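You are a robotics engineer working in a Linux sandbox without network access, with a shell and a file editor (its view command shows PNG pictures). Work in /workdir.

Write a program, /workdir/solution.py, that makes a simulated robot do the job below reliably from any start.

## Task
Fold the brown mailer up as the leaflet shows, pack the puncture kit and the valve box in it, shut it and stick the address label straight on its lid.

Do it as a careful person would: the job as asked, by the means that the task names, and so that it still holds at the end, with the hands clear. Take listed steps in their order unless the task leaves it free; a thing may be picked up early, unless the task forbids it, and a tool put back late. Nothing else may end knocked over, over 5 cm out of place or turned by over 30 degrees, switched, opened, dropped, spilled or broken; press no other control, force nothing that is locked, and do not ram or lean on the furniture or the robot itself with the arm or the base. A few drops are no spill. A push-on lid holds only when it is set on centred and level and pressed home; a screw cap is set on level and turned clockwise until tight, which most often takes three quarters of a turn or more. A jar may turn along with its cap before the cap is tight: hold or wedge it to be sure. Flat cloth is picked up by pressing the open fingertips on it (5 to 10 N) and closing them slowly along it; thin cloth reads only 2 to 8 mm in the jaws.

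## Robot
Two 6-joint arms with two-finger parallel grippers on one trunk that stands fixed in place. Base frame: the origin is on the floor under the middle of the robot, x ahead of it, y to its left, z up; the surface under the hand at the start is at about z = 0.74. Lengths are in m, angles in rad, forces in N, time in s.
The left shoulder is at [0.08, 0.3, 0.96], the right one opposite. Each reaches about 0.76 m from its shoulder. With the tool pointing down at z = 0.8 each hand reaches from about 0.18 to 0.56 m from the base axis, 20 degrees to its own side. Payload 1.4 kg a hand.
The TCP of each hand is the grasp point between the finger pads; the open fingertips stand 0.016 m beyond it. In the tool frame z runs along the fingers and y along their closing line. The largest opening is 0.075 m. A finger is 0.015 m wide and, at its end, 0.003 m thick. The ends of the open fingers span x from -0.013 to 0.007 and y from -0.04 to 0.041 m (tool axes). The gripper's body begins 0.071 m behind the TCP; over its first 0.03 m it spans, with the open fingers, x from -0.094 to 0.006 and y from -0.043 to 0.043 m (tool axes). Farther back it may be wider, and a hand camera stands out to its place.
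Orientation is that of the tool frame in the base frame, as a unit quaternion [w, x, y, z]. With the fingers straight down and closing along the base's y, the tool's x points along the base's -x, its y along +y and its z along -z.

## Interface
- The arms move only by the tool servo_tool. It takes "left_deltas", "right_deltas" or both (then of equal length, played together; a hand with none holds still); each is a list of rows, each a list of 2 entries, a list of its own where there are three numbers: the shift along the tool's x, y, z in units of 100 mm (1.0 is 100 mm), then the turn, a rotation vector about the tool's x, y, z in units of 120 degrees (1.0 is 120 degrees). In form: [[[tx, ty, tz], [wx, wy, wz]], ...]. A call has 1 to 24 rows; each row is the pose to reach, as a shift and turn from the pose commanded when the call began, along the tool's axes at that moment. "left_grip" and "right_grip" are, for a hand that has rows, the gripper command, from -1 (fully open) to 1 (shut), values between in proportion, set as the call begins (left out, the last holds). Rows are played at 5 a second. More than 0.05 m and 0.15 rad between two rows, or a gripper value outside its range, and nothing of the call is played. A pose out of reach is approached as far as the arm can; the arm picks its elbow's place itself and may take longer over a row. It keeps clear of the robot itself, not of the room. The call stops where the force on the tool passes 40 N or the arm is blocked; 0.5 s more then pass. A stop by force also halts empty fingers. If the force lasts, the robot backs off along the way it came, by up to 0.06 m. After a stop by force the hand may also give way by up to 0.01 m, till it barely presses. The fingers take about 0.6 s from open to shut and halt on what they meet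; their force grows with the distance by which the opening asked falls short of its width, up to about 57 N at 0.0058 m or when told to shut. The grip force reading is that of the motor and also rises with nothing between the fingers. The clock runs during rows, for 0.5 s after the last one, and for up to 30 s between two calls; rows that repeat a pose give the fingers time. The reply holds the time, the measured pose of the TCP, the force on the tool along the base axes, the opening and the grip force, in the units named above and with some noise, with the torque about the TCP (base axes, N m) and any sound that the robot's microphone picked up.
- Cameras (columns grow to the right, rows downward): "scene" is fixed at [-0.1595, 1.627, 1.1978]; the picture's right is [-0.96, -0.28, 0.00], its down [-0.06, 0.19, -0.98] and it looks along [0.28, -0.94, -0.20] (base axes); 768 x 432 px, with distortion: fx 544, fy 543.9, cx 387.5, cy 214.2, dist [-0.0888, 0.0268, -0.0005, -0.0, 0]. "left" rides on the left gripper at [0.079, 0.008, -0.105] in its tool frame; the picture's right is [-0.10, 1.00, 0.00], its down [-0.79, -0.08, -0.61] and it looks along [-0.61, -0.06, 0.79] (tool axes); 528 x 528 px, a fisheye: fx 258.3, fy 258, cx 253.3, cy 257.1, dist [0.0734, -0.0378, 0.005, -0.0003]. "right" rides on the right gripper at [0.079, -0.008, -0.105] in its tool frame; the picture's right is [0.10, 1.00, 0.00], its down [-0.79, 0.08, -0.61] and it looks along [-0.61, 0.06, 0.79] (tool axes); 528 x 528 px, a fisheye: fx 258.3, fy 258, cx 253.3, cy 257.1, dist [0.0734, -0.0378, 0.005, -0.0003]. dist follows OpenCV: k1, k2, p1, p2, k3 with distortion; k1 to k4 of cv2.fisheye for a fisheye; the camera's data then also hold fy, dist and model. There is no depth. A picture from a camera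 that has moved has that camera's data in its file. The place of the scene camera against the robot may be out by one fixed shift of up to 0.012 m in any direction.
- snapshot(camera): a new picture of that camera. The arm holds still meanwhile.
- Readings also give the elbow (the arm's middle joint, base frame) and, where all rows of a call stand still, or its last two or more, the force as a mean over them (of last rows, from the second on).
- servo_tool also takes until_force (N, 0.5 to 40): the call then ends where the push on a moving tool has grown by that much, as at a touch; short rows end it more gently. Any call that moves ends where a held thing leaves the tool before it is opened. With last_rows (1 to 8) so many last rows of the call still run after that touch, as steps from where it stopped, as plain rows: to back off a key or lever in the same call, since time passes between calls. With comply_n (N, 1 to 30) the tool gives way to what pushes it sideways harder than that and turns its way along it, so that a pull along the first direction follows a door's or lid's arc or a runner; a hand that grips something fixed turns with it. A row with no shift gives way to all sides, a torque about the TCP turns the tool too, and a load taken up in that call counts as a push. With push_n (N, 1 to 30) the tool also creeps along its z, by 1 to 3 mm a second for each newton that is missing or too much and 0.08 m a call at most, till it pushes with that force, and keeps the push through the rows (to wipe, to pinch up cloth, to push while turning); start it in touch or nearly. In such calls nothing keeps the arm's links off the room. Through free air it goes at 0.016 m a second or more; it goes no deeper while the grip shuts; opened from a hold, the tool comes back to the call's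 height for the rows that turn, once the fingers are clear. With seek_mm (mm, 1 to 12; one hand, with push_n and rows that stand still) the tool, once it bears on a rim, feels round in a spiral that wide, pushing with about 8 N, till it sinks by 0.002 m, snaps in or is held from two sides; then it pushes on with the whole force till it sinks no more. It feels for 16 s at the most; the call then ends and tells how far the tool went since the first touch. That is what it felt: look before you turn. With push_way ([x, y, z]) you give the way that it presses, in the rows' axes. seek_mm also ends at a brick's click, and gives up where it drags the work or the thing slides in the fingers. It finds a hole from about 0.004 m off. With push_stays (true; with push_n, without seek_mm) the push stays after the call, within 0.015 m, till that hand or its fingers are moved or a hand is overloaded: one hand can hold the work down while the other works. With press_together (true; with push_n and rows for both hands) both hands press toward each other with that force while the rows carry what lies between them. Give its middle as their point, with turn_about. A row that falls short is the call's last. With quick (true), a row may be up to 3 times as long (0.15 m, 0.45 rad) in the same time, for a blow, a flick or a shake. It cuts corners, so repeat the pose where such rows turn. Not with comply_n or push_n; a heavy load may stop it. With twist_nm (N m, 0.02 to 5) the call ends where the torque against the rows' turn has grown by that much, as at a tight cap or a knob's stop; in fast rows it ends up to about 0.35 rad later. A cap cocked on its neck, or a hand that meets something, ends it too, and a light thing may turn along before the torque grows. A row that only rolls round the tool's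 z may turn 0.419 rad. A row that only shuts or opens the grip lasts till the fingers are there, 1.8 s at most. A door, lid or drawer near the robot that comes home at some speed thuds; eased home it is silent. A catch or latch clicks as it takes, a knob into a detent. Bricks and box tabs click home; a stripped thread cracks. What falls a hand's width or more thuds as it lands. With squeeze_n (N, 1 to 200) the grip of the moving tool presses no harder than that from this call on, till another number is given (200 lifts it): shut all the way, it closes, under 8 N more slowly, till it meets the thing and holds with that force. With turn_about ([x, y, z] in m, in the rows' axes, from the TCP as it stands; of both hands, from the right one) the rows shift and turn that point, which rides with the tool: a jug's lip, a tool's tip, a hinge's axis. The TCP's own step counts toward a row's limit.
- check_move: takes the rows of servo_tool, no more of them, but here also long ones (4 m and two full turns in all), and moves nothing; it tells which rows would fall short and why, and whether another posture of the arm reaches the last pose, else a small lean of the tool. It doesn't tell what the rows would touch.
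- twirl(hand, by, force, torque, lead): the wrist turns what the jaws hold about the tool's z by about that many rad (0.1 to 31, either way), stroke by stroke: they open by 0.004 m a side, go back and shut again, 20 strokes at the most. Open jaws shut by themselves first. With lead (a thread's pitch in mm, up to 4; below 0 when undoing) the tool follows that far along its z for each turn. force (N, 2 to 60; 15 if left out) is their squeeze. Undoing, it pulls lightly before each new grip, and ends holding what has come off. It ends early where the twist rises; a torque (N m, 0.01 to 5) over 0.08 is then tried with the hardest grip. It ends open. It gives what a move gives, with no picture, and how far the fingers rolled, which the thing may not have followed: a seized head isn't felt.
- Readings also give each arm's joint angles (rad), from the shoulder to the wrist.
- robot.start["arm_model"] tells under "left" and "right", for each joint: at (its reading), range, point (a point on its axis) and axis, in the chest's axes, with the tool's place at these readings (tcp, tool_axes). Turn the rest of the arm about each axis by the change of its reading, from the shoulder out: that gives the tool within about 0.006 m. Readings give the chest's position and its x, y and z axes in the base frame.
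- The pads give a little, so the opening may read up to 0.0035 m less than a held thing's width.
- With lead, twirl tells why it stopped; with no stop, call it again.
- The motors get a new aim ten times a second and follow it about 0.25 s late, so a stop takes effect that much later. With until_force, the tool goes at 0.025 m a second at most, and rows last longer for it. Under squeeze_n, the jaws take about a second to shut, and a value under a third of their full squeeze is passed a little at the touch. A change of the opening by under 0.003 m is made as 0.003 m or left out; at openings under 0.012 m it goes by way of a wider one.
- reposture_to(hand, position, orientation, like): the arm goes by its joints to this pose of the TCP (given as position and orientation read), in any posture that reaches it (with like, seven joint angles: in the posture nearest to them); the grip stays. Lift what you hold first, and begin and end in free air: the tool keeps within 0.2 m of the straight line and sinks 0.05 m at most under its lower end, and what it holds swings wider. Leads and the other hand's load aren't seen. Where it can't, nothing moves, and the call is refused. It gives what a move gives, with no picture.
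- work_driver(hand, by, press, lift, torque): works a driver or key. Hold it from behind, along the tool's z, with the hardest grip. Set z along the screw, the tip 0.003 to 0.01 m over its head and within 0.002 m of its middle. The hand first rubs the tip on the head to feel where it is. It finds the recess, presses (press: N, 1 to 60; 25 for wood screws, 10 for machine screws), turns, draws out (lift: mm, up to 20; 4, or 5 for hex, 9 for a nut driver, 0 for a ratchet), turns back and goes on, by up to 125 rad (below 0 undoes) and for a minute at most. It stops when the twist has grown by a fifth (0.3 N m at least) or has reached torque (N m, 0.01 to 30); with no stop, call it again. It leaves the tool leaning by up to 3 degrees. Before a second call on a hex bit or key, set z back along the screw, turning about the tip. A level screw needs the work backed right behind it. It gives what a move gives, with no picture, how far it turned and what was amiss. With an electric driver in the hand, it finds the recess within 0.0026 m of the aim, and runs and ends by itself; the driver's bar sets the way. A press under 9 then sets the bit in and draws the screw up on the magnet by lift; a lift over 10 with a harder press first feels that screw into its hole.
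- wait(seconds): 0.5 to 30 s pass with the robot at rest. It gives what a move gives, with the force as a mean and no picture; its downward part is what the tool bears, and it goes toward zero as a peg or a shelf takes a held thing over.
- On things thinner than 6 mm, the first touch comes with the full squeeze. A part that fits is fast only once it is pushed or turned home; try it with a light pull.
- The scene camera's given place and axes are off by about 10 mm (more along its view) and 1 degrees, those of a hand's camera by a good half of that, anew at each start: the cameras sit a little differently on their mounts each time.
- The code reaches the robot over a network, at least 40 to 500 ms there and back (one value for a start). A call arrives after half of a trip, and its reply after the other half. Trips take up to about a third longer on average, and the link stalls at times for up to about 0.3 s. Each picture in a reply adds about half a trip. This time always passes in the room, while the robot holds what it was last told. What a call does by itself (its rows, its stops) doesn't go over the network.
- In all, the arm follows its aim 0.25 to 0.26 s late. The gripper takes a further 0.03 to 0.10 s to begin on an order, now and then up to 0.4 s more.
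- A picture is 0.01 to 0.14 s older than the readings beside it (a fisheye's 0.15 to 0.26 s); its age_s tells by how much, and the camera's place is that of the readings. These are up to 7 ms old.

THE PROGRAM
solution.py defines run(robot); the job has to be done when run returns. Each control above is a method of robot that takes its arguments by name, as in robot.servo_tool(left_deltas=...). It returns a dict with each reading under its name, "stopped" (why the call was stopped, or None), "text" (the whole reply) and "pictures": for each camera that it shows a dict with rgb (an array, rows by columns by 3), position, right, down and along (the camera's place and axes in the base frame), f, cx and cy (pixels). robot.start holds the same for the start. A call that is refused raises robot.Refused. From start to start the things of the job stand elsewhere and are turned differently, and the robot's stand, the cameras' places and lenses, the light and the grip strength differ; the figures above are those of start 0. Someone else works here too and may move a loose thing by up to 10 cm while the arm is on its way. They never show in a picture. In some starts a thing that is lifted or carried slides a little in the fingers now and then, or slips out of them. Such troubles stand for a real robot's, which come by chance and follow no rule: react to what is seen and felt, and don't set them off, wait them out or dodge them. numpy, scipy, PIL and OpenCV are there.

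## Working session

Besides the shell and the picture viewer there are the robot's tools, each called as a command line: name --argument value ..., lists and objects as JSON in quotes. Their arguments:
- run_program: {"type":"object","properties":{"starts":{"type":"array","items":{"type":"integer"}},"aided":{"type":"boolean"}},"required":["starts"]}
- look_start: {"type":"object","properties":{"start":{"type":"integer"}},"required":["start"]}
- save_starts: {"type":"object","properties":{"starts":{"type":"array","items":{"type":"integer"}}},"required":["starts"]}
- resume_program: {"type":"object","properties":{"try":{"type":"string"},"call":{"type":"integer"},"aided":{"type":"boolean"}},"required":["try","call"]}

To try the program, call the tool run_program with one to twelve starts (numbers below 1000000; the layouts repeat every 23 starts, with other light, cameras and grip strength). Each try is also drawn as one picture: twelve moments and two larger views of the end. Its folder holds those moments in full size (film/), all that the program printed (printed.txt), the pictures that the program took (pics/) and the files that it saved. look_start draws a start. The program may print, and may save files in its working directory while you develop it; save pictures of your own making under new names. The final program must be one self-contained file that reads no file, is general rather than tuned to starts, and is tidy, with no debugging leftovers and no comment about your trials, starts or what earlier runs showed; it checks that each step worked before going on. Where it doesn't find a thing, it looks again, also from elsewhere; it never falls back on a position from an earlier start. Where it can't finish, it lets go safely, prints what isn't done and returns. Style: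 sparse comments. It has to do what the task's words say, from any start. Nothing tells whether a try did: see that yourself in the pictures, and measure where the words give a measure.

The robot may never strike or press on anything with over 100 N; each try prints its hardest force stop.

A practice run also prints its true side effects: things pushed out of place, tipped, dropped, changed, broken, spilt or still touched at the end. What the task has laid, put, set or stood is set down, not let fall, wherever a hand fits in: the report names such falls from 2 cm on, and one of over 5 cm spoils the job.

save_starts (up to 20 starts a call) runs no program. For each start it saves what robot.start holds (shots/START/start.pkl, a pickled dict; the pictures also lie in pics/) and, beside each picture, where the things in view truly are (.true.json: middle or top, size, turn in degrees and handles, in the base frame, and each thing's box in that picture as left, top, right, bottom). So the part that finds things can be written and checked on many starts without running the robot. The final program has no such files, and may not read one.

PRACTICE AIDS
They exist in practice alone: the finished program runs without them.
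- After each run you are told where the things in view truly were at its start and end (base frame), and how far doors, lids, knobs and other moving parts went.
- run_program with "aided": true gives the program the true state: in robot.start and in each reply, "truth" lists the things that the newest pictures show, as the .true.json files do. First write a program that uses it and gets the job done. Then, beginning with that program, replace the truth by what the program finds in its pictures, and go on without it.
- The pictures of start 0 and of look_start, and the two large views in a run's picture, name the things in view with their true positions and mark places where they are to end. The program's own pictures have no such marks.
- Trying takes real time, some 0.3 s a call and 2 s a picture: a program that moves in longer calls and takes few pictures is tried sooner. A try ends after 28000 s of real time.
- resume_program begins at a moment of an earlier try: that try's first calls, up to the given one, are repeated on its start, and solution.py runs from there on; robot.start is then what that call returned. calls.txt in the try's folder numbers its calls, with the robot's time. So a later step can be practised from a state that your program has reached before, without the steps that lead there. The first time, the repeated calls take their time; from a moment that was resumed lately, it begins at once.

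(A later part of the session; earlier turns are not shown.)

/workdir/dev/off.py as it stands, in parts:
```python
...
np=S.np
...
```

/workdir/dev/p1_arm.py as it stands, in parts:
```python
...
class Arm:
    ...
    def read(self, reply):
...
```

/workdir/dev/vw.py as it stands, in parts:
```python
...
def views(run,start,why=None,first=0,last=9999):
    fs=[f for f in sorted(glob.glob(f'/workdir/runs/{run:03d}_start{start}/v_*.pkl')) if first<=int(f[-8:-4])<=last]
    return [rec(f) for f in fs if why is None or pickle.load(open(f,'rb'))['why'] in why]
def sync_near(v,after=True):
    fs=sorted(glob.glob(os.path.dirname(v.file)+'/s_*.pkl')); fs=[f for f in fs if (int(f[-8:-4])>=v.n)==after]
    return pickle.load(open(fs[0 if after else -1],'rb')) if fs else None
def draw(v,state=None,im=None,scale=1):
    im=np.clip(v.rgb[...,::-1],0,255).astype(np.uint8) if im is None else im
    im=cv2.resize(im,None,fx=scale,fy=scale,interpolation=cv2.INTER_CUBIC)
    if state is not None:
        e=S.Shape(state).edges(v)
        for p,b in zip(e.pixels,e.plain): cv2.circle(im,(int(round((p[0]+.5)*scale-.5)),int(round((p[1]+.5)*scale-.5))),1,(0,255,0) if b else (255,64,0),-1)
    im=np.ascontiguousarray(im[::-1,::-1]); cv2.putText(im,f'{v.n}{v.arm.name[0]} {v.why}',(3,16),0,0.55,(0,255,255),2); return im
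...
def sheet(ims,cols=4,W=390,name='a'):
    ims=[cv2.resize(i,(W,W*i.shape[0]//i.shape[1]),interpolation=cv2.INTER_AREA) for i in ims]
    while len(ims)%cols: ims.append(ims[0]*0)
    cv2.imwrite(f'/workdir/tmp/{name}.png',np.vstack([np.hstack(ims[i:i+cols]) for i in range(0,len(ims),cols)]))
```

```bash
cd /workdir/dev; cat vw.py vt.py; ls ../runs/074_start5/; sed -n 95,330p p2_eyes.py
```

```text
# recorded views
exec(open('/workdir/dev/off.py').read())
cv2=S.cv2
_J={}
def jobfor(d):
    if d not in _J:
        n=int(d.split('start')[-1].split('_')[0]); pics={}
        J=job(n%23,False)[0]; C=load(sorted(glob.glob(d+'/cal.pkl')+glob.glob(d+'/m*.pkl'),key=os.path.getmtime)[0])[1]; J.room.table=C.room.table; J.room.blocks={k:b for k,b in C.room.blocks.items() if k in('feeder','leaflet')}; _J[d]=J
    return _J[d]
def rec(f):
    d=pickle.load(open(f,'rb')); J=jobfor(os.path.dirname(f)); arm=J.body.arms[d['side']<0]; w=d['view']; raw=cv2.imdecode(d['png'],1)
    v=S.View(dict(position=w['p'],right=w['R'][:,0],down=w['R'][:,1],along=w['R'][:,2],f=w['f'][0],fy=w['f'][1],cx=w['c'][0],cy=w['c'][1],dist=w['k'],rgb=raw),w.get('white',J.eyes.lens[arm].white))
    for k in ('q','way','gap','load'): setattr(v,k,w[k])
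    v.arm=arm; arm.mount=d['mount']; v.clear&=np.unpackbits(d['clear']).reshape(528,528)
    v.paint(v.clear, v.p + (S.PALM - arm.mount[0]) @ arm.mount[1] @ v.R.T); J.room.set_off(v)
    v.d=d; v.J=J; v.n=int(f[-8:-4]); v.why=d['why']; v.file=f
    return v
def views(run,start,why=None,first=0,last=9999):
    fs=[f for f in sorted(glob.glob(f'/workdir/runs/{run:03d}_start{start}/v_*.pkl')) if first<=int(f[-8:-4])<=last]
    return [rec(f) for f in fs if why is None or pickle.load(open(f,'rb'))['why'] in why]
def sync_near(v,after=True):
    fs=sorted(glob.glob(os.path.dirname(v.file)+'/s_*.pkl')); fs=[f for f in fs if (int(f[-8:-4])>=v.n)==after]
    return pickle.load(open(fs[0 if after else -1],'rb')) if fs else None
def draw(v,state=None,im=None,scale=1):
    im=np.clip(v.rgb[...,::-1],0,255).astype(np.uint8) if im is None else im
    im=cv2.resize(im,None,fx=scale,fy=scale,interpolation=cv2.INTER_CUBIC)
    if state is not None:
        e=S.Shape(state).edges(v)
        for p,b in zip(e.pixels,e.plain): cv2.circle(im,(int(round((p[0]+.5)*scale-.5)),int(round((p[1]+.5)*scale-.5))),1,(0,255,0) if b else (255,64,0),-1)
    im=np.ascontiguousarray(im[::-1,::-1]); cv2.putText(im,f'{v.n}{v.arm.name[0]} {v.why}',(3,16),0,0.55,(0,255,255),2); return im
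def votes(v):
    im=cv2.cvtColor(cv2.resize(np.uint8(127+120*v.votes),(528,528)),cv2.COLOR_GRAY2BGR); im[v.clear==0]=im[v.clear==0]//4+np.uint8(v.rgb[v.clear==0].clip(0,255)*[.7,.7,.7])[:,::-1]; im[v.clear==0,0]=120; return im
def sheet(ims,cols=4,W=390,name='a'):
    ims=[cv2.resize(i,(W,W*i.shape[0]//i.shape[1]),interpolation=cv2.INTER_AREA) for i in ims]
    while len(ims)%cols: ims.append(ims[0]*0)
    cv2.imwrite(f'/workdir/tmp/{name}.png',np.vstack([np.hstack(ims[i:i+cols]) for i in range(0,len(ims),cols)]))
# vt.py run start... : offline test of inspect
import os; os.environ['OMP_NUM_THREADS']='1'; os.environ['OPENBLAS_NUM_THREADS']='1'
exec(open('/workdir/dev/vw.py').read())
from multiprocessing import Pool
cv2.setNumThreads(1)
def pairs(run,start):
    d=f'/workdir/runs/{run:03d}_start{start}'; fs=sorted(glob.glob(d+'/v_*.pkl')); out=[]
    fs=[f for f in fs if pickle.load(open(f,'rb'))['why']=='inspect']; last=0
    for s in sorted(glob.glob(d+'/s_*.pkl')):
        n=int(s[-8:-4]); out.append([f for f in fs if last<int(f[-8:-4])<=n]); last=n
    return [p for p in out if p]
def setup(fs):
    V=[rec(f) for f in fs]; J=V[0].J; E=J.eyes; E.x,E.P=V[-1].d['x'].copy(),V[-1].d['P'].copy()
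    b=sync_near(V[0],False); before=sync_near(V[-1])['before']
    return V,J,E,before,sync_near(V[-1])
def diff(a,b,lim=2.5):
    return '%s %.1f '%(np.round((a[:2]-b[:2])*1e3),np.degrees(S.wrap(a[2]-b[2])))+' '.join('%s %.0f/%.0f'%(k,np.degrees(a[2+i]),np.degrees(b[2+i])) for k,i in S.INDEX.items() if i and abs(a[2+i]-b[2+i])>np.radians(lim))
def one(fs,shift=None):
    V,J,E,before,s=setup(fs); t=time.time(); true=s['sync']
    if os.environ.get('JUMP'):
        g=np.random.default_rng(V[0].n); E.x[:3]+=np.r_[0.08*S.polar(g.uniform(0,360)),g.uniform(-.6,.6)]
    p=J.state; am=[]; S.log=lambda *a: am.append(a[1]); share=E.recognise(V,before,len(V)>2)
    return f'{fs[0].split("/")[-2][4:]} {V[0].n} {time.time()-t:.0f}s share {share:.2f} {[int(v.expected.sum()) for v in V]} {am} prior {diff(p,true,12)} => {diff(J.state,true)}'
if __name__=='__main__':
    L=[p for n in sys.argv[2:] for p in pairs(int(sys.argv[1]),int(n))]
    with Pool(2) as P:
        for r in P.imap(one,L): print(r,flush=True)
calls.txt
film
film.png
log.txt
m31.pkl
m32.pkl
pics
printed.txt
rec.pkl
s_0801.pkl
s_0814.pkl
solution.py
v_0774.pkl
v_0782.pkl
v_0790.pkl
v_0798.pkl
v_0800.pkl
v_0805.pkl
v_0811.pkl
v_0813.pkl
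        """Mark what these balls hide."""
        for centre, radius in zip(centres, radii):
            ray = unit(centre - self.p)
            across = unit(np.cross(ray, self.R[:, 0] + 0.01))
            self.paint(self.clear, centre + radius * polar(np.arange(0, 360, 22.5)).T @ [across, np.cross(ray, across)])

    def sample(self, image, pixels):
        return map_coordinates(image, [pixels[..., 1], pixels[..., 0]], order=1)


# ---------------------------------------------------------------- the mailer's shape

CARD, TOP = 3.0, 58.0


def blank_panels():
    """name: (parent, point on the crease, its axis, outline), in mm on the flat blank."""
    def both(half):
        return half + [(-x, y) for x, y in half[::-1]]

    panels = {
        "base": (None, None, None, both([(83.2, -61.5), (83.2, 61.5)])),
        "front": ("base", (0, -61.5), (-1, 0), both([(12, -116.5), (80, -116.5), (80, -61.5)])),
        "back": ("base", (0, 61.5), (1, 0), both([(80, 61.5), (80, 116.5)])),
        "lid": ("back", (0, 116.5), (1, 0), both([(72.5, 116.5), (72.5, 236.2)])),
        "tuck": ("lid", (0, 236.2), (1, 0), both([(68, 236.2), (68, 266), (62.3, 278.4), (50, 283.8)])),
    }
    ear = [(80, 64), (136.7, 64), (136.7, 100.5), (111, 112.8), (80, 114.8)]
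    sides = {
        "front_ear": ("front", 80, [(x, -y) for x, y in ear[::-1]]),
        "back_ear": ("back", 80, ear),
        "outer": ("base", 83.2, [(83.2, -61.5), (138.3, -61.5), (138.3, 61.5), (83.2, 61.5)]),
        "top": ("outer", 138.3, [(138.3, -59.5), (145.1, -59.2), (145.1, 59.2), (138.3, 59.5)]),
        "inner": ("top", 145.1, [(145.1, -59.2), (198.6, -56.5), (198.6, 56.5), (145.1, 59.2)]),
        "wing": ("lid", 72, [(72, 120), (82, 124), (94, 132.3), (106.8, 149), (117.8, 170), (118, 213), (72, 229.3)]),
    }
    for s, end in ((1, "_r"), (-1, "_l")):
        for name, (parent, x, outline) in sides.items():
            panels[name + end] = (parent + end * (parent in sides), (s * x, 0), (0, -s),
                                  [(s * x, y) for x, y in outline[::s]])
    return panels


PANELS = blank_panels()
NAMES = list(PANELS)
# The state is x, y, yaw, the crease angles, and how far the whole is rocked about the back crease.
INDEX = {name: k for k, name in enumerate(NAMES + ["rock"])}
STATE = 2 + len(INDEX)
PARENT = [INDEX.get(PANELS[name][0]) for name in NAMES]
OUTLINES = [np.array(PANELS[name][3]) * MM for name in NAMES]
MOVES_WITH = np.eye(len(NAMES), dtype=bool)
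for _k, _parent in enumerate(PARENT[1:], 1):
    MOVES_WITH[_k] |= MOVES_WITH[_parent]


def beyond_outline(k, points):
    along = unit(np.roll(OUTLINES[k], -1, 0) - OUTLINES[k])
    normal = np.c_[along[:, 1], -along[:, 0]]
    return (points @ normal.T - (OUTLINES[k] * normal).sum(1)).max(-1)


def edge_samples():
    """Points along each panel's outline, the outward way at each, and whether the card is cut there."""
    samples = []
    for k, outline in enumerate(OUTLINES):
        joined = [j for j, parent in enumerate(PARENT) if parent == k or j == PARENT[k]]
        for a, b in zip(outline, np.roll(outline, -1, 0)):
            notch = NAMES[k] == "front" and abs(a[0] + b[0]) < MM and abs(a[0]) < 20 * MM
            count = 0 if notch else int(norm(b - a) / (5 * MM))
            for point in a + (np.arange(count)[:, None] + 0.5) / max(count, 1) * (b - a):
                cut = min(beyond_outline(j, point) for j in joined) > MM
                samples.append((k, [*point, 0], unit(vec(b[1] - a[1], a[0] - b[0], 0)), cut))
    return map(np.array, zip(*samples))


EDGE_PANEL, EDGE_POINT, EDGE_OUT, EDGE_CUT = edge_samples()
CONTOURS = [np.vstack([np.linspace((*a, 0), (*b, 0), int(norm(b - a) / 0.02) + 1, endpoint=False)
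                       for a, b in zip(outline, np.roll(outline, -1, 0))]) for outline in OUTLINES]
# Visible edge points; along is a millimetre of the edge in the picture, and plain tells that the table lies behind.
Edges = namedtuple("Edges", "panel points pixels normal along plain")


class Shape:
    """The mailer at a state: a pose for the mid-plane of each panel."""

    def __init__(self, state):
        middle, flat, hinge = vec(*state[:2], TABLE + CARD / 2 * MM), rz(state[2]), vec(*PANELS["back"][1], 0) * MM
        self.R = [flat @ rx(-state[-1])]
        self.t = [middle + (flat - self.R[0]) @ hinge]
        self.pivot, self.axis = [middle], [UP]
        for k, name in enumerate(NAMES[1:], 1):
            R, t = self.R[PARENT[k]], self.t[PARENT[k]]
            point, axis = vec(*PANELS[name][1], 0) * MM, vec(*PANELS[name][2], 0)
            turned = R @ rot(axis * state[2 + k])
            self.R.append(turned)
            self.t.append(t + R @ point - turned @ point)
            self.pivot.append(t + R @ point)
            self.axis.append(R @ axis)
        self.R, self.t, self.pivot, self.axis = map(np.array, (self.R, self.t, self.pivot, self.axis))

    def at(self, name, x, y, z=0.0):
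        return self.t[INDEX[name]] + self.R[INDEX[name]] @ vec(x, y, z) * MM

    def first_hit(self, origin, rays):
        """Distance to, and number of, the first panel on each ray (-1 for none)."""
        best, which = np.full(len(rays), np.inf), np.full(len(rays), -1)
        for k, outline in enumerate(OUTLINES):
            o, d = (origin - self.t[k]) @ self.R[k], rays @ self.R[k]
            reach = -o[2] / np.where(np.abs(d[:, 2]) < 1e-9, 1e-9, d[:, 2])
            hit = o[:2] + reach[:, None] * d[:, :2]
            along = np.roll(outline, -1, 0) - outline
            normal = np.c_[along[:, 1], -along[:, 0]]
            ok = (reach > 0) & (reach < best) & np.all(hit @ normal.T <= (outline * normal).sum(1) + 1e-12, 1)
            best[ok], which[ok] = reach[ok], k
        return best, which

    @cached_property
    def contours(self):
        return [t + contour @ R.T for R, t, contour in zip(self.R, self.t, CONTOURS)]

    def cover(self, view):
        """The picture's votes for the mailer's lying like this, in square pixels."""
        mask, start = np.zeros(view.votes.shape, np.uint8), 0
        pixels = np.int32(8 * view.project(np.vstack(self.contours)))
        for contour in CONTOURS:
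            cv2.fillPoly(mask, [pixels[start:start + len(contour)]], 1, shift=4)
            start += len(contour)
        return 4 * cv2.mean(view.votes, mask)[0] * cv2.countNonZero(mask)

    def edges(self, view, panels=None):
        k = np.arange(len(EDGE_PANEL)) if panels is None else np.flatnonzero(panels[EDGE_PANEL])
        R = self.R[EDGE_PANEL[k]]
        points, out, up = apply(R, EDGE_POINT[k]) + self.t[EDGE_PANEL[k]], apply(R, EDGE_OUT[k]), R[:, :, 2]
        sight, run = unit(points - view.p), np.cross(out, up)
        across = unit(np.cross(run, sight))
        across *= np.where((across * out).sum(1) < 0, -1, 1)[:, None]
        seen = self.first_hit(view.p, sight)[0] > norm(points - view.p) - 1.5 * MM
        points = points + up * np.sign((across * up).sum(1))[:, None] * CARD / 2 * MM
        pixels = view.project(points)
        along = view.project(points + run * MM) - pixels
        normal = unit(np.c_[along[:, 1], -along[:, 0]])
        normal *= np.sign(((view.project(points + across * MM) - pixels) * normal).sum(1))[:, None]
        i = np.flatnonzero(seen & view.inside(pixels) & (norm(along) > 0.2))
        beside = pixels[i] + vec(2, 7)[:, None, None] * normal[i]
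        near, far = self.first_hit(view.p, view.rays(beside.reshape(-1, 2)))[1].reshape(2, -1)
        behind = np.where(near < 0, far, near)
        facing = self.R[behind, :, 2]
        flush = (np.abs((facing * up[i]).sum(1)) > 0.94) & (np.abs(((points[i] - self.t[behind]) * facing).sum(1)) < 8 * MM)
        keep = ((behind < 0) | EDGE_CUT[k[i]] & ~flush) & view.inside(beside[1])
        plain, i = ((behind < 0) & (view.sample(view.backdrop, beside[1]) > 0))[keep], i[keep]
        return Edges(EDGE_PANEL[k[i]], points[i], pixels[i], normal[i], along[i], plain)

    def motion(self, points, panels):
        """How points on the given panels move with the state."""
        swing = np.cross(self.axis[None], points[:, None] - self.pivot[None])
        return np.concatenate([np.broadcast_to(np.eye(3)[:2], (len(points), 2, 3)), swing * MOVES_WITH[panels][..., None],
                               -swing[:, [INDEX["back"]]]], 1)


# ---------------------------------------------------------------- estimating

CAL = len(CAL_MEAN)
PLAY_SD = vec(1.5, 1.5, 1.5, 2.5, 2.5, 4) * 1e-3
PALM = vec(*product((-94, -40, -3), np.linspace(-43, 43, 7), (-110, -86))) * MM
MATCH = 0.55


def peak(score, steps):
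    """Sub-step place and height of each row's maximum."""
    rows, k = np.arange(len(score)), np.clip(score.argmax(1), 1, score.shape[1] - 2)
    a, b, c = score[rows, k - 1], score[rows, k], score[rows, k + 1]
    return steps[k] + (steps[1] - steps[0]) * np.clip((a - c) / np.minimum(2 * (a - 2 * b + c), -1e-6), -1, 1), b


def contrast(view, edges, reach):
    """Steps across each edge, and how plainly an edge shows at each; 1 is just enough."""
    steps = np.arange(-reach - 3, reach + 3.1, 0.5)
    line = edges.pixels[:, None] + edges.normal[:, None] * steps[:, None]
    brown, card, light = (view.sample(image, line) for image in (view.brown, view.card, view.light))
    onto_table = (card[:, :-12] > 0.6) & (card[:, 12:] < 0.55) & (light[:, 12:] > 0.35 * light[:, :-12])
    glow = view.sample(view.glow, line + vec(-4, -2, 0, 2, 4)[:, None, None, None] * edges.along[:, None]).mean(0)
    return steps[6:-6], np.where(edges.plain[:, None], onto_table * (brown[:, 4:-8] - brown[:, 8:-4]) / 6,
                                 np.abs(glow[:, 4:-8] - glow[:, 8:-4]) * (card[:, :-12] > 0.5) / 0.05)


def likeness(state, views, panels=None):
    """How well the views bear a state out: by the area covered and, for the given panels, by their edges."""
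    shape = Shape(state)
    score = -4e5 * (max(TABLE - 4 * MM - np.vstack(shape.contours)[:, 2].min(), 0) + max(norm(state[:2] - (0.42, 0.05)) - 0.4, 0))
    for view in views:
        score += shape.cover(view)
        if panels is not None:
            edges = shape.edges(view, panels)
            score += 30 * norm(edges.along) @ (np.tanh(contrast(view, edges, 1.5)[1].max(1) / 2) - 0.45)
    return score


def best_pose(state, views, shift=0.015, turn=0.1):
    def at(step):
        return np.r_[state[:3] + step * (shift, shift, turn), state[3:]]

    return at(minimize(lambda step: -likeness(at(step), views), np.zeros(3), method="Nelder-Mead",
                       options=dict(initial_simplex=np.eye(4, 3), xatol=0.1, fatol=np.inf, maxfev=150)).x)


def best_of(states, views, expected):
    """The likeliest of some states that differ in their creases."""
    moving = np.ptp(states, axis=0)[2:] > 0
    panels = MOVES_WITH @ moving[:-1] | moving[-1]
    return max(states, key=lambda state: likeness(state, views, panels) - 400 * np.abs(state - expected)[3:].sum())


class Eyes:
    """One Gaussian belief over the mailer's state and both arms' calibration, refined by every picture."""
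    # The state before creases were bent, till their new angles have been seen.
    former = None

    def __init__(self, body):
        self.body = body
        self.x = np.r_[np.zeros(STATE), CAL_MEAN, CAL_MEAN]
        self.P = np.diag(np.r_[np.full(STATE, 1e-4), CAL_SD, CAL_SD] ** 2)
        self.lens, self.fixed = {}, set()
        for arm in body.arms:
            picture = body.robot.start["pictures"][arm.name]
            self.lens[arm] = self.place(arm, View(picture, self.place(arm, View(picture)).table_colour()))

    @property
    def shape(self):
        return Shape(self.x[:STATE])

    @property
    def shapes(self):
        """The shapes that the mailer may have, the likeliest first."""
        if self.former is None:
            return [self.shape]
        return [Shape(np.r_[self.x[:3], creases]) for creases in np.linspace(self.x[3:STATE], self.former[3:], 3)]
```

```bash
cd /workdir/dev; sed -n 330,509p p2_eyes.py; sed -n 1,94p p2_eyes.py
```

```text
        return [Shape(np.r_[self.x[:3], creases]) for creases in np.linspace(self.x[3:STATE], self.former[3:], 3)]

    def cal_slice(self, arm):
        start = STATE + CAL * (arm.side < 0)
        return slice(start, start + CAL)

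    def adopt(self, x, P):
        self.x, self.P = x, P
        for arm in self.body.arms:
            self.body.rebase(arm, x[self.cal_slice(arm)].copy())

    def doubt(self, k, sd, value=None):
        self.P[k, :] = self.P[:, k] = 0
        self.P[k, k] = sd ** 2
        if value is not None:
            self.x[k] = value

    def expect(self, sd=8, **angles):
        if self.former is None:
            self.former = self.x[:STATE].copy()
        for name in angles.keys() - self.fixed:
            self.doubt(2 + INDEX[name], rad(sd), None if angles[name] is None else rad(angles[name]))

    def fix(self, *names):
        """These creases are locked at a right angle."""
        self.expect(0.3, **dict.fromkeys(names, 90))
        self.fixed.update(names)

    def moved(self, shift=3 * MM, turn=2, pose=(None,) * 3):
        for k, sd in enumerate((shift, shift, rad(turn))):
            self.doubt(k, sd, pose[k])

    def angle(self, name):
        return deg(self.x[2 + INDEX[name]])

    def view(self, arm, cargo=False):
        """A new picture; what the hands carry is masked out unless that is to be seen."""
        picture = self.body.hear(self.body.robot.snapshot(camera=arm.name))["pictures"][arm.name]
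        view = self.place(arm, View(picture, self.lens[arm].white))
        for holder in self.body.arms:
            if holder.cargo is not None and not cargo:
                view.paint(view.clear, holder.tip + 1.1 * holder.cargo @ holder.pose[1].T)
        record(self, view, picture)  # DEV
        return view

    def place(self, arm, view):
        """Give a view its true pose, and mask what the arms hide."""
        R = view.R @ arm.mount[1].T
        view.arm, view.way, view.gap, view.load = arm, arm.way.copy(), arm.gap, arm.load
        view.q = inverse(arm.side, view.p - R @ arm.mount[0], R)
        view.p, view.R = self.camera(view, arm.cal, np.zeros(6))
        centres = np.vstack([balls(a.side, inverse(a.side, *a.pose), a.gap) for a in self.body.arms])
        ahead = norm(centres - view.p) > 0.065
        view.blot(centres[ahead], np.tile(RADII, 2)[ahead] + 1.5 * MM)
        view.paint(view.clear, view.p + (PALM - arm.mount[0]) @ arm.mount[1] @ view.R.T)
        return view

    def camera(self, view, cal, play):
        arm = view.arm
        tip, R = forward(arm.side, view.q + arm.slack(view.q, view.way, cal) - FLEX * view.load + play)
        return tip + R @ (arm.mount[0] + cal[18:21]), R @ rot(cal[21:24]) @ arm.mount[1]

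    def camera_motion(self, view):
        """How the camera shifts and turns with the calibration and with the joints' play."""
        points, axes = joint_axes(view.arm.side, view.q)
        joints = np.c_[np.cross(axes, view.p - points), axes].T
        R, none = view.R @ view.arm.mount[1].T, np.zeros((3, 3))
        sag = gravity_torque(view.arm.side, view.q)
        return np.hstack([joints, -joints * sag, -joints * view.way, np.vstack([R, none]), np.vstack([none, R])]), joints

    def loosen(self, name, sd):
        k = 2 + INDEX[name]
        if name not in self.fixed:
            self.P[k, k] = max(self.P[k, k], rad(sd) ** 2)

    def telling(self, view):
        """The information on the state that a picture from there would give."""
        shape = self.shape
        edges = shape.edges(view)
        J = apply(shape.motion(edges.points, edges.panel), view.slope(edges.points, edges.normal))
        J *= (np.where(edges.plain, 0.2, 0.08) / np.maximum(0.7 * norm(edges.along), 1))[:, None]
        return J.T @ J

    def creases(self, state, views, before, loose, wide):
        """The state with its loose creases, one after another, set as the views bear out best."""
        expected, change = self.x[:STATE], np.r_[0, 0, 0, self.x[3:STATE] - before[3:]]
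        if (np.abs(change) > 0.2).sum() > 1:
            state = best_of(np.r_[state[:3], before[3:]] + np.arange(0, 1.25, 0.04)[:, None] * change, views, expected)
        for first in (True, False):
            for k in loose:
                far = first and (abs(change[k]) > 0.2 or wide or self.P[k, k] > 0.2)
                angles = state[k] + (rad(3) * np.arange(-60, 61) if far else rad(2) * np.arange(-10, 11))
                angles = angles[(angles >= min(-1.2 if "ear" in list(INDEX)[k - 2] else -0.35, state[k])) & (angles <= max(2.3, state[k]))]
                state = best_of(state + np.outer(angles - state[k], np.eye(STATE)[k]), views, expected)
            state = best_pose(state, views, 0.005, 0.03) if loose else state
        return state

    def search(self, views, before, wide=False):
        """Move the belief to the state that the views bear out best, however far off; before is the state that it came from."""
        state = self.x[:STATE].copy()
        loose = [k for k in range(3, STATE) if self.P[k, k] > rad(5) ** 2]
        starts = np.unique([state, before, np.r_[state[:3], before[3:]]], axis=0).tolist()
        if wide:
            starts += [np.r_[state[:3] + (*0.07 * polar(way), rad(turn)), state[3:]] for way in (0, 120, 240) for turn in range(0, 360, 45)]
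        roamed = max((best_pose(np.array(start), views) for start in starts), key=partial(likeness, views=views))
        found = [self.creases(start, views, before, loose, wide) for start in [roamed] + [state] * int(travel(state[:3], roamed[:3]) > 0.012)]
        state = max(found, key=partial(likeness, views=views, panels=np.ones(len(NAMES), bool)))
        self.moved(8 * MM, 4, state[:3])
        for k in loose:
            self.doubt(k, rad(6), state[k])

    def recognise(self, views, before, wide):
        """Search and fit, and once more if some panel isn't where it is believed. Gives the share of the outline that matches."""
        belief = self.x.copy(), self.P.copy()
        for again in (False, True):
            self.search(views, before, wide)
            share = self.fit(views, (6, 4, 3, 3))
            lacking = sum(0.5 * view.expected - view.matched for view in views) > 3
            amiss = {name for name, lacks in zip(NAMES[1:], lacking[1:]) if lacks} - self.fixed
            log("  amiss", amiss, share)  # DEV
            if share < MATCH:
                self.adopt(*map(np.copy, belief))
            if again or not amiss:
                return share
            for name in amiss:
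                self.loosen(name, 30)

    def matches(self, view, shape, reach):
        """Points on the card's edges, each in its panel's axes, and the pixels where the picture has them."""
        edges = shape.edges(view)
        steps, score = contrast(view, edges, reach if reach > 3 else 3)
        offset, height = peak(score * np.exp(-0.5 * (steps / (1.5 * reach)) ** 2), steps)
        found = (height > 1) & (edges.plain | (reach < 7))
        local = apply(shape.R[edges.panel].transpose(0, 2, 1), edges.points - shape.t[edges.panel])
        view.expected = np.bincount(edges.panel, edges.plain, len(NAMES))
        return Edges(*(a[found] for a in edges._replace(points=local, pixels=edges.pixels + edges.normal * offset[:, None])))

    def fit(self, views, reaches=(12, 8, 5, 3, 3)):
        """Refine the belief so that the model's edges lie on those in the views, if enough of its outline then does."""
        n = len(self.x)
        prior = np.r_[self.x, np.zeros(6 * len(views))]
        info = np.diag(np.r_[np.zeros(n), np.tile(PLAY_SD ** -2, len(views))])
        info[:n, :n] = np.linalg.inv(self.P)
        x = prior.copy()

        def place(i, view):
            view.p, view.R = self.camera(view, x[self.cal_slice(view.arm)], x[n + 6 * i:n + 6 * i + 6])

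        for reach in reaches:
            shape, found = Shape(x[:STATE]), []
            for i, view in enumerate(views):
                place(i, view)
                found.append(self.matches(view, shape, reach))
            for _ in range(3):
                shape, H, g = Shape(x[:STATE]), info.copy(), info @ (x - prior)
                for i, (view, edges) in enumerate(zip(views, found)):
                    place(i, view)
                    points = apply(shape.R[edges.panel], edges.points) + shape.t[edges.panel]
                    error = ((view.project(points) - edges.pixels) * edges.normal).sum(1)
                    slope = view.slope(points, edges.normal)
                    by_camera = -np.c_[slope, np.cross(points - view.p, slope)]
                    by_cal, by_play = self.camera_motion(view)
                    J = np.zeros((len(points), len(x)))
                    J[:, :STATE] = apply(shape.motion(points, edges.panel), slope)
                    J[:, self.cal_slice(view.arm)] = by_camera @ by_cal
                    J[:, n + 6 * i:n + 6 * i + 6] = by_camera @ by_play
                    scale = np.hypot(reach / 5, np.where(edges.plain, 0.4, 1) * MM * norm(slope))
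                    weight = np.where(edges.plain, 0.25, 0.1) / (scale ** 2 + error ** 2)
                    H += J.T @ (J * weight[:, None])
                    g += J.T @ (weight * error)
                    view.matched = np.bincount(edges.panel, edges.plain & (np.abs(error) < 2.5 * scale), len(NAMES))
                x -= np.linalg.solve(H, g)
        share = (sum(view.matched.sum() for view in views) + 15) / (sum(view.expected.sum() for view in views) + 15)
        if share > MATCH:
            self.adopt(x[:n], np.linalg.inv(H)[:n, :n])
        else:
            x = prior
        for i, view in enumerate(views):
            place(i, view)
        return share


# ---------------------------------------------------------------- cameras

class View:
    """A hand camera's picture, with its fisheye model and pose."""

    def __init__(self, picture, white=np.ones(3)):
        self.p = np.array(picture["position"], float)
        self.R = Rotation.from_matrix(np.array([picture[k] for k in ("right", "down", "along")]).T).as_matrix()
        self.f, self.c = vec(picture["f"], picture["fy"]), vec(picture["cx"], picture["cy"])
        self.k, self.white = np.array(picture["dist"], float), white
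        self.rgb = cv2.GaussianBlur(np.asarray(picture["rgb"], np.float32), (0, 0), 0.7) / np.float32(white)
        self.clear = np.uint8(norm((np.indices(self.rgb.shape[:2])[::-1].transpose(1, 2, 0) - self.c) / self.f) < 1.13)
        self.backdrop = np.ones_like(self.clear)

    @cached_property
    def light(self):
        return self.rgb.mean(2)

    @cached_property
    def brown(self):
        return self.rgb[..., 0] - self.rgb[..., 2]

    @cached_property
    def headroom(self):
        """How much redder than blue card would show there; glare leaves little."""
        return np.clip(np.log((255 / self.white[0] + 8) / (self.rgb[..., 2] + 8)), 0.1, 0.45)

    @cached_property
    def card(self):
        """About 1 on card and 0 on the table."""
        return np.clip(np.log((self.rgb[..., 0] + 8) / (self.rgb[..., 2] + 8)) / self.headroom, 0, 1)

    @cached_property
    def red(self):
        """Above 0 on red, below 0 on green, about 0 on card and table."""
        return self.rgb @ np.float32([1, -2, 1]) / (self.light + 15)

    @cached_property
    def glow(self):
        return np.log(self.light + 30)

    @cached_property
    def votes(self):
        """At half size: how much each pixel speaks for or against the mailer's covering it."""
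        vote = np.clip(4 * self.card - 2, -1, self.backdrop) * np.clip(8 * self.headroom - 0.8, 0, 1)
        return np.float32(vote * self.clear * (np.abs(self.red) < 0.4))[::2, ::2].copy()

    def table_colour(self):
        pixels = self.project(vec(*product(np.arange(0.3, 0.65, 0.01), np.arange(-0.45, 0.45, 0.01), [TABLE])))
        colours = self.rgb[tuple(np.int32(pixels[self.inside(pixels)]).T[::-1])]
        colours = colours[(colours.min(1) > 60) & (colours.max(1) < 240)]
        tint = colours[:, 0] / colours[:, 2]
        grey = np.median(colours[np.abs(tint - np.percentile(tint, 20, method="lower")) < 0.06], 0)
        return grey / grey.mean()

    def stretch(self, angle):
        s = angle * angle
        return 1 + s * (self.k[0] + s * (self.k[1] + s * (self.k[2] + s * self.k[3])))

    def project(self, points):
        X = (points - self.p) @ self.R
        r = np.maximum(np.hypot(X[..., 0], X[..., 1]), 1e-12)
        angle = np.minimum(np.arctan2(r, X[..., 2]), 1.7)
        return X[..., :2] * (angle * self.stretch(angle) / r)[..., None] * self.f + self.c

    def rays(self, pixels):
        m = (pixels - self.c) / self.f
        d = np.maximum(norm(m), 1e-9)
        angle = d
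        for _ in range(6):
            angle = d / self.stretch(angle)
        return np.concatenate([m * (np.sin(angle) / d)[..., None], np.cos(angle)[..., None]], -1) @ self.R.T

    def on_level(self, pixels, z):
        d = self.rays(pixels)
        return self.p + d * ((z - self.p[2]) / np.minimum(d[..., 2], -1e-3))[..., None]

    def inside(self, pixels):
        """Whether the pixels show the room, not the robot's own arms or the lens's rim."""
        return self.sample(self.clear, pixels) > 0

    def slope(self, points, normal):
        """By how many pixels the points move along the normals for each metre that they move."""
        return np.stack([((self.project(points + d) - self.project(points)) * normal).sum(1) for d in np.eye(3) * 1e-5], 1) / 1e-5

    def paint(self, mask, points):
        """Clear the mask where a convex thing with these points shows."""
        points = points[unit(points - self.p) @ self.R[:, 2] > 0.1]
        if len(points) > 2:
            cv2.fillConvexPoly(mask, cv2.convexHull(np.int32(self.project(points).round())), 0)

    def blot(self, centres, radii):
```

```bash
cd /workdir/dev; cat > /workdir/tmp/t1.py <<'EOF'
exec(open('/workdir/dev/vw.py').read())
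V=views(74,5,first=798); ims=[]
s=sync_near(V[-1]); print(np.degrees(s['seen'][2:]).round(), np.degrees(s['sync'][2:]).round())
for v in V[:2]+V[3:]:
    ims.append(draw(v,s['seen'],scale=2))
sheet(ims,2,800)
EOF
python3 /workdir/tmp/t1.py
```

```text
[-75.  90.  90.  85.  90.  90.  90.  89.  90.  90.  92.  90.  90.  90.  90.  90.  92.   0.] [-75.  89.  91.  91.  89.  90.  90.  90.  93.  87.  90.  90.  90.  90.  82.  98.  91.   0.]
```

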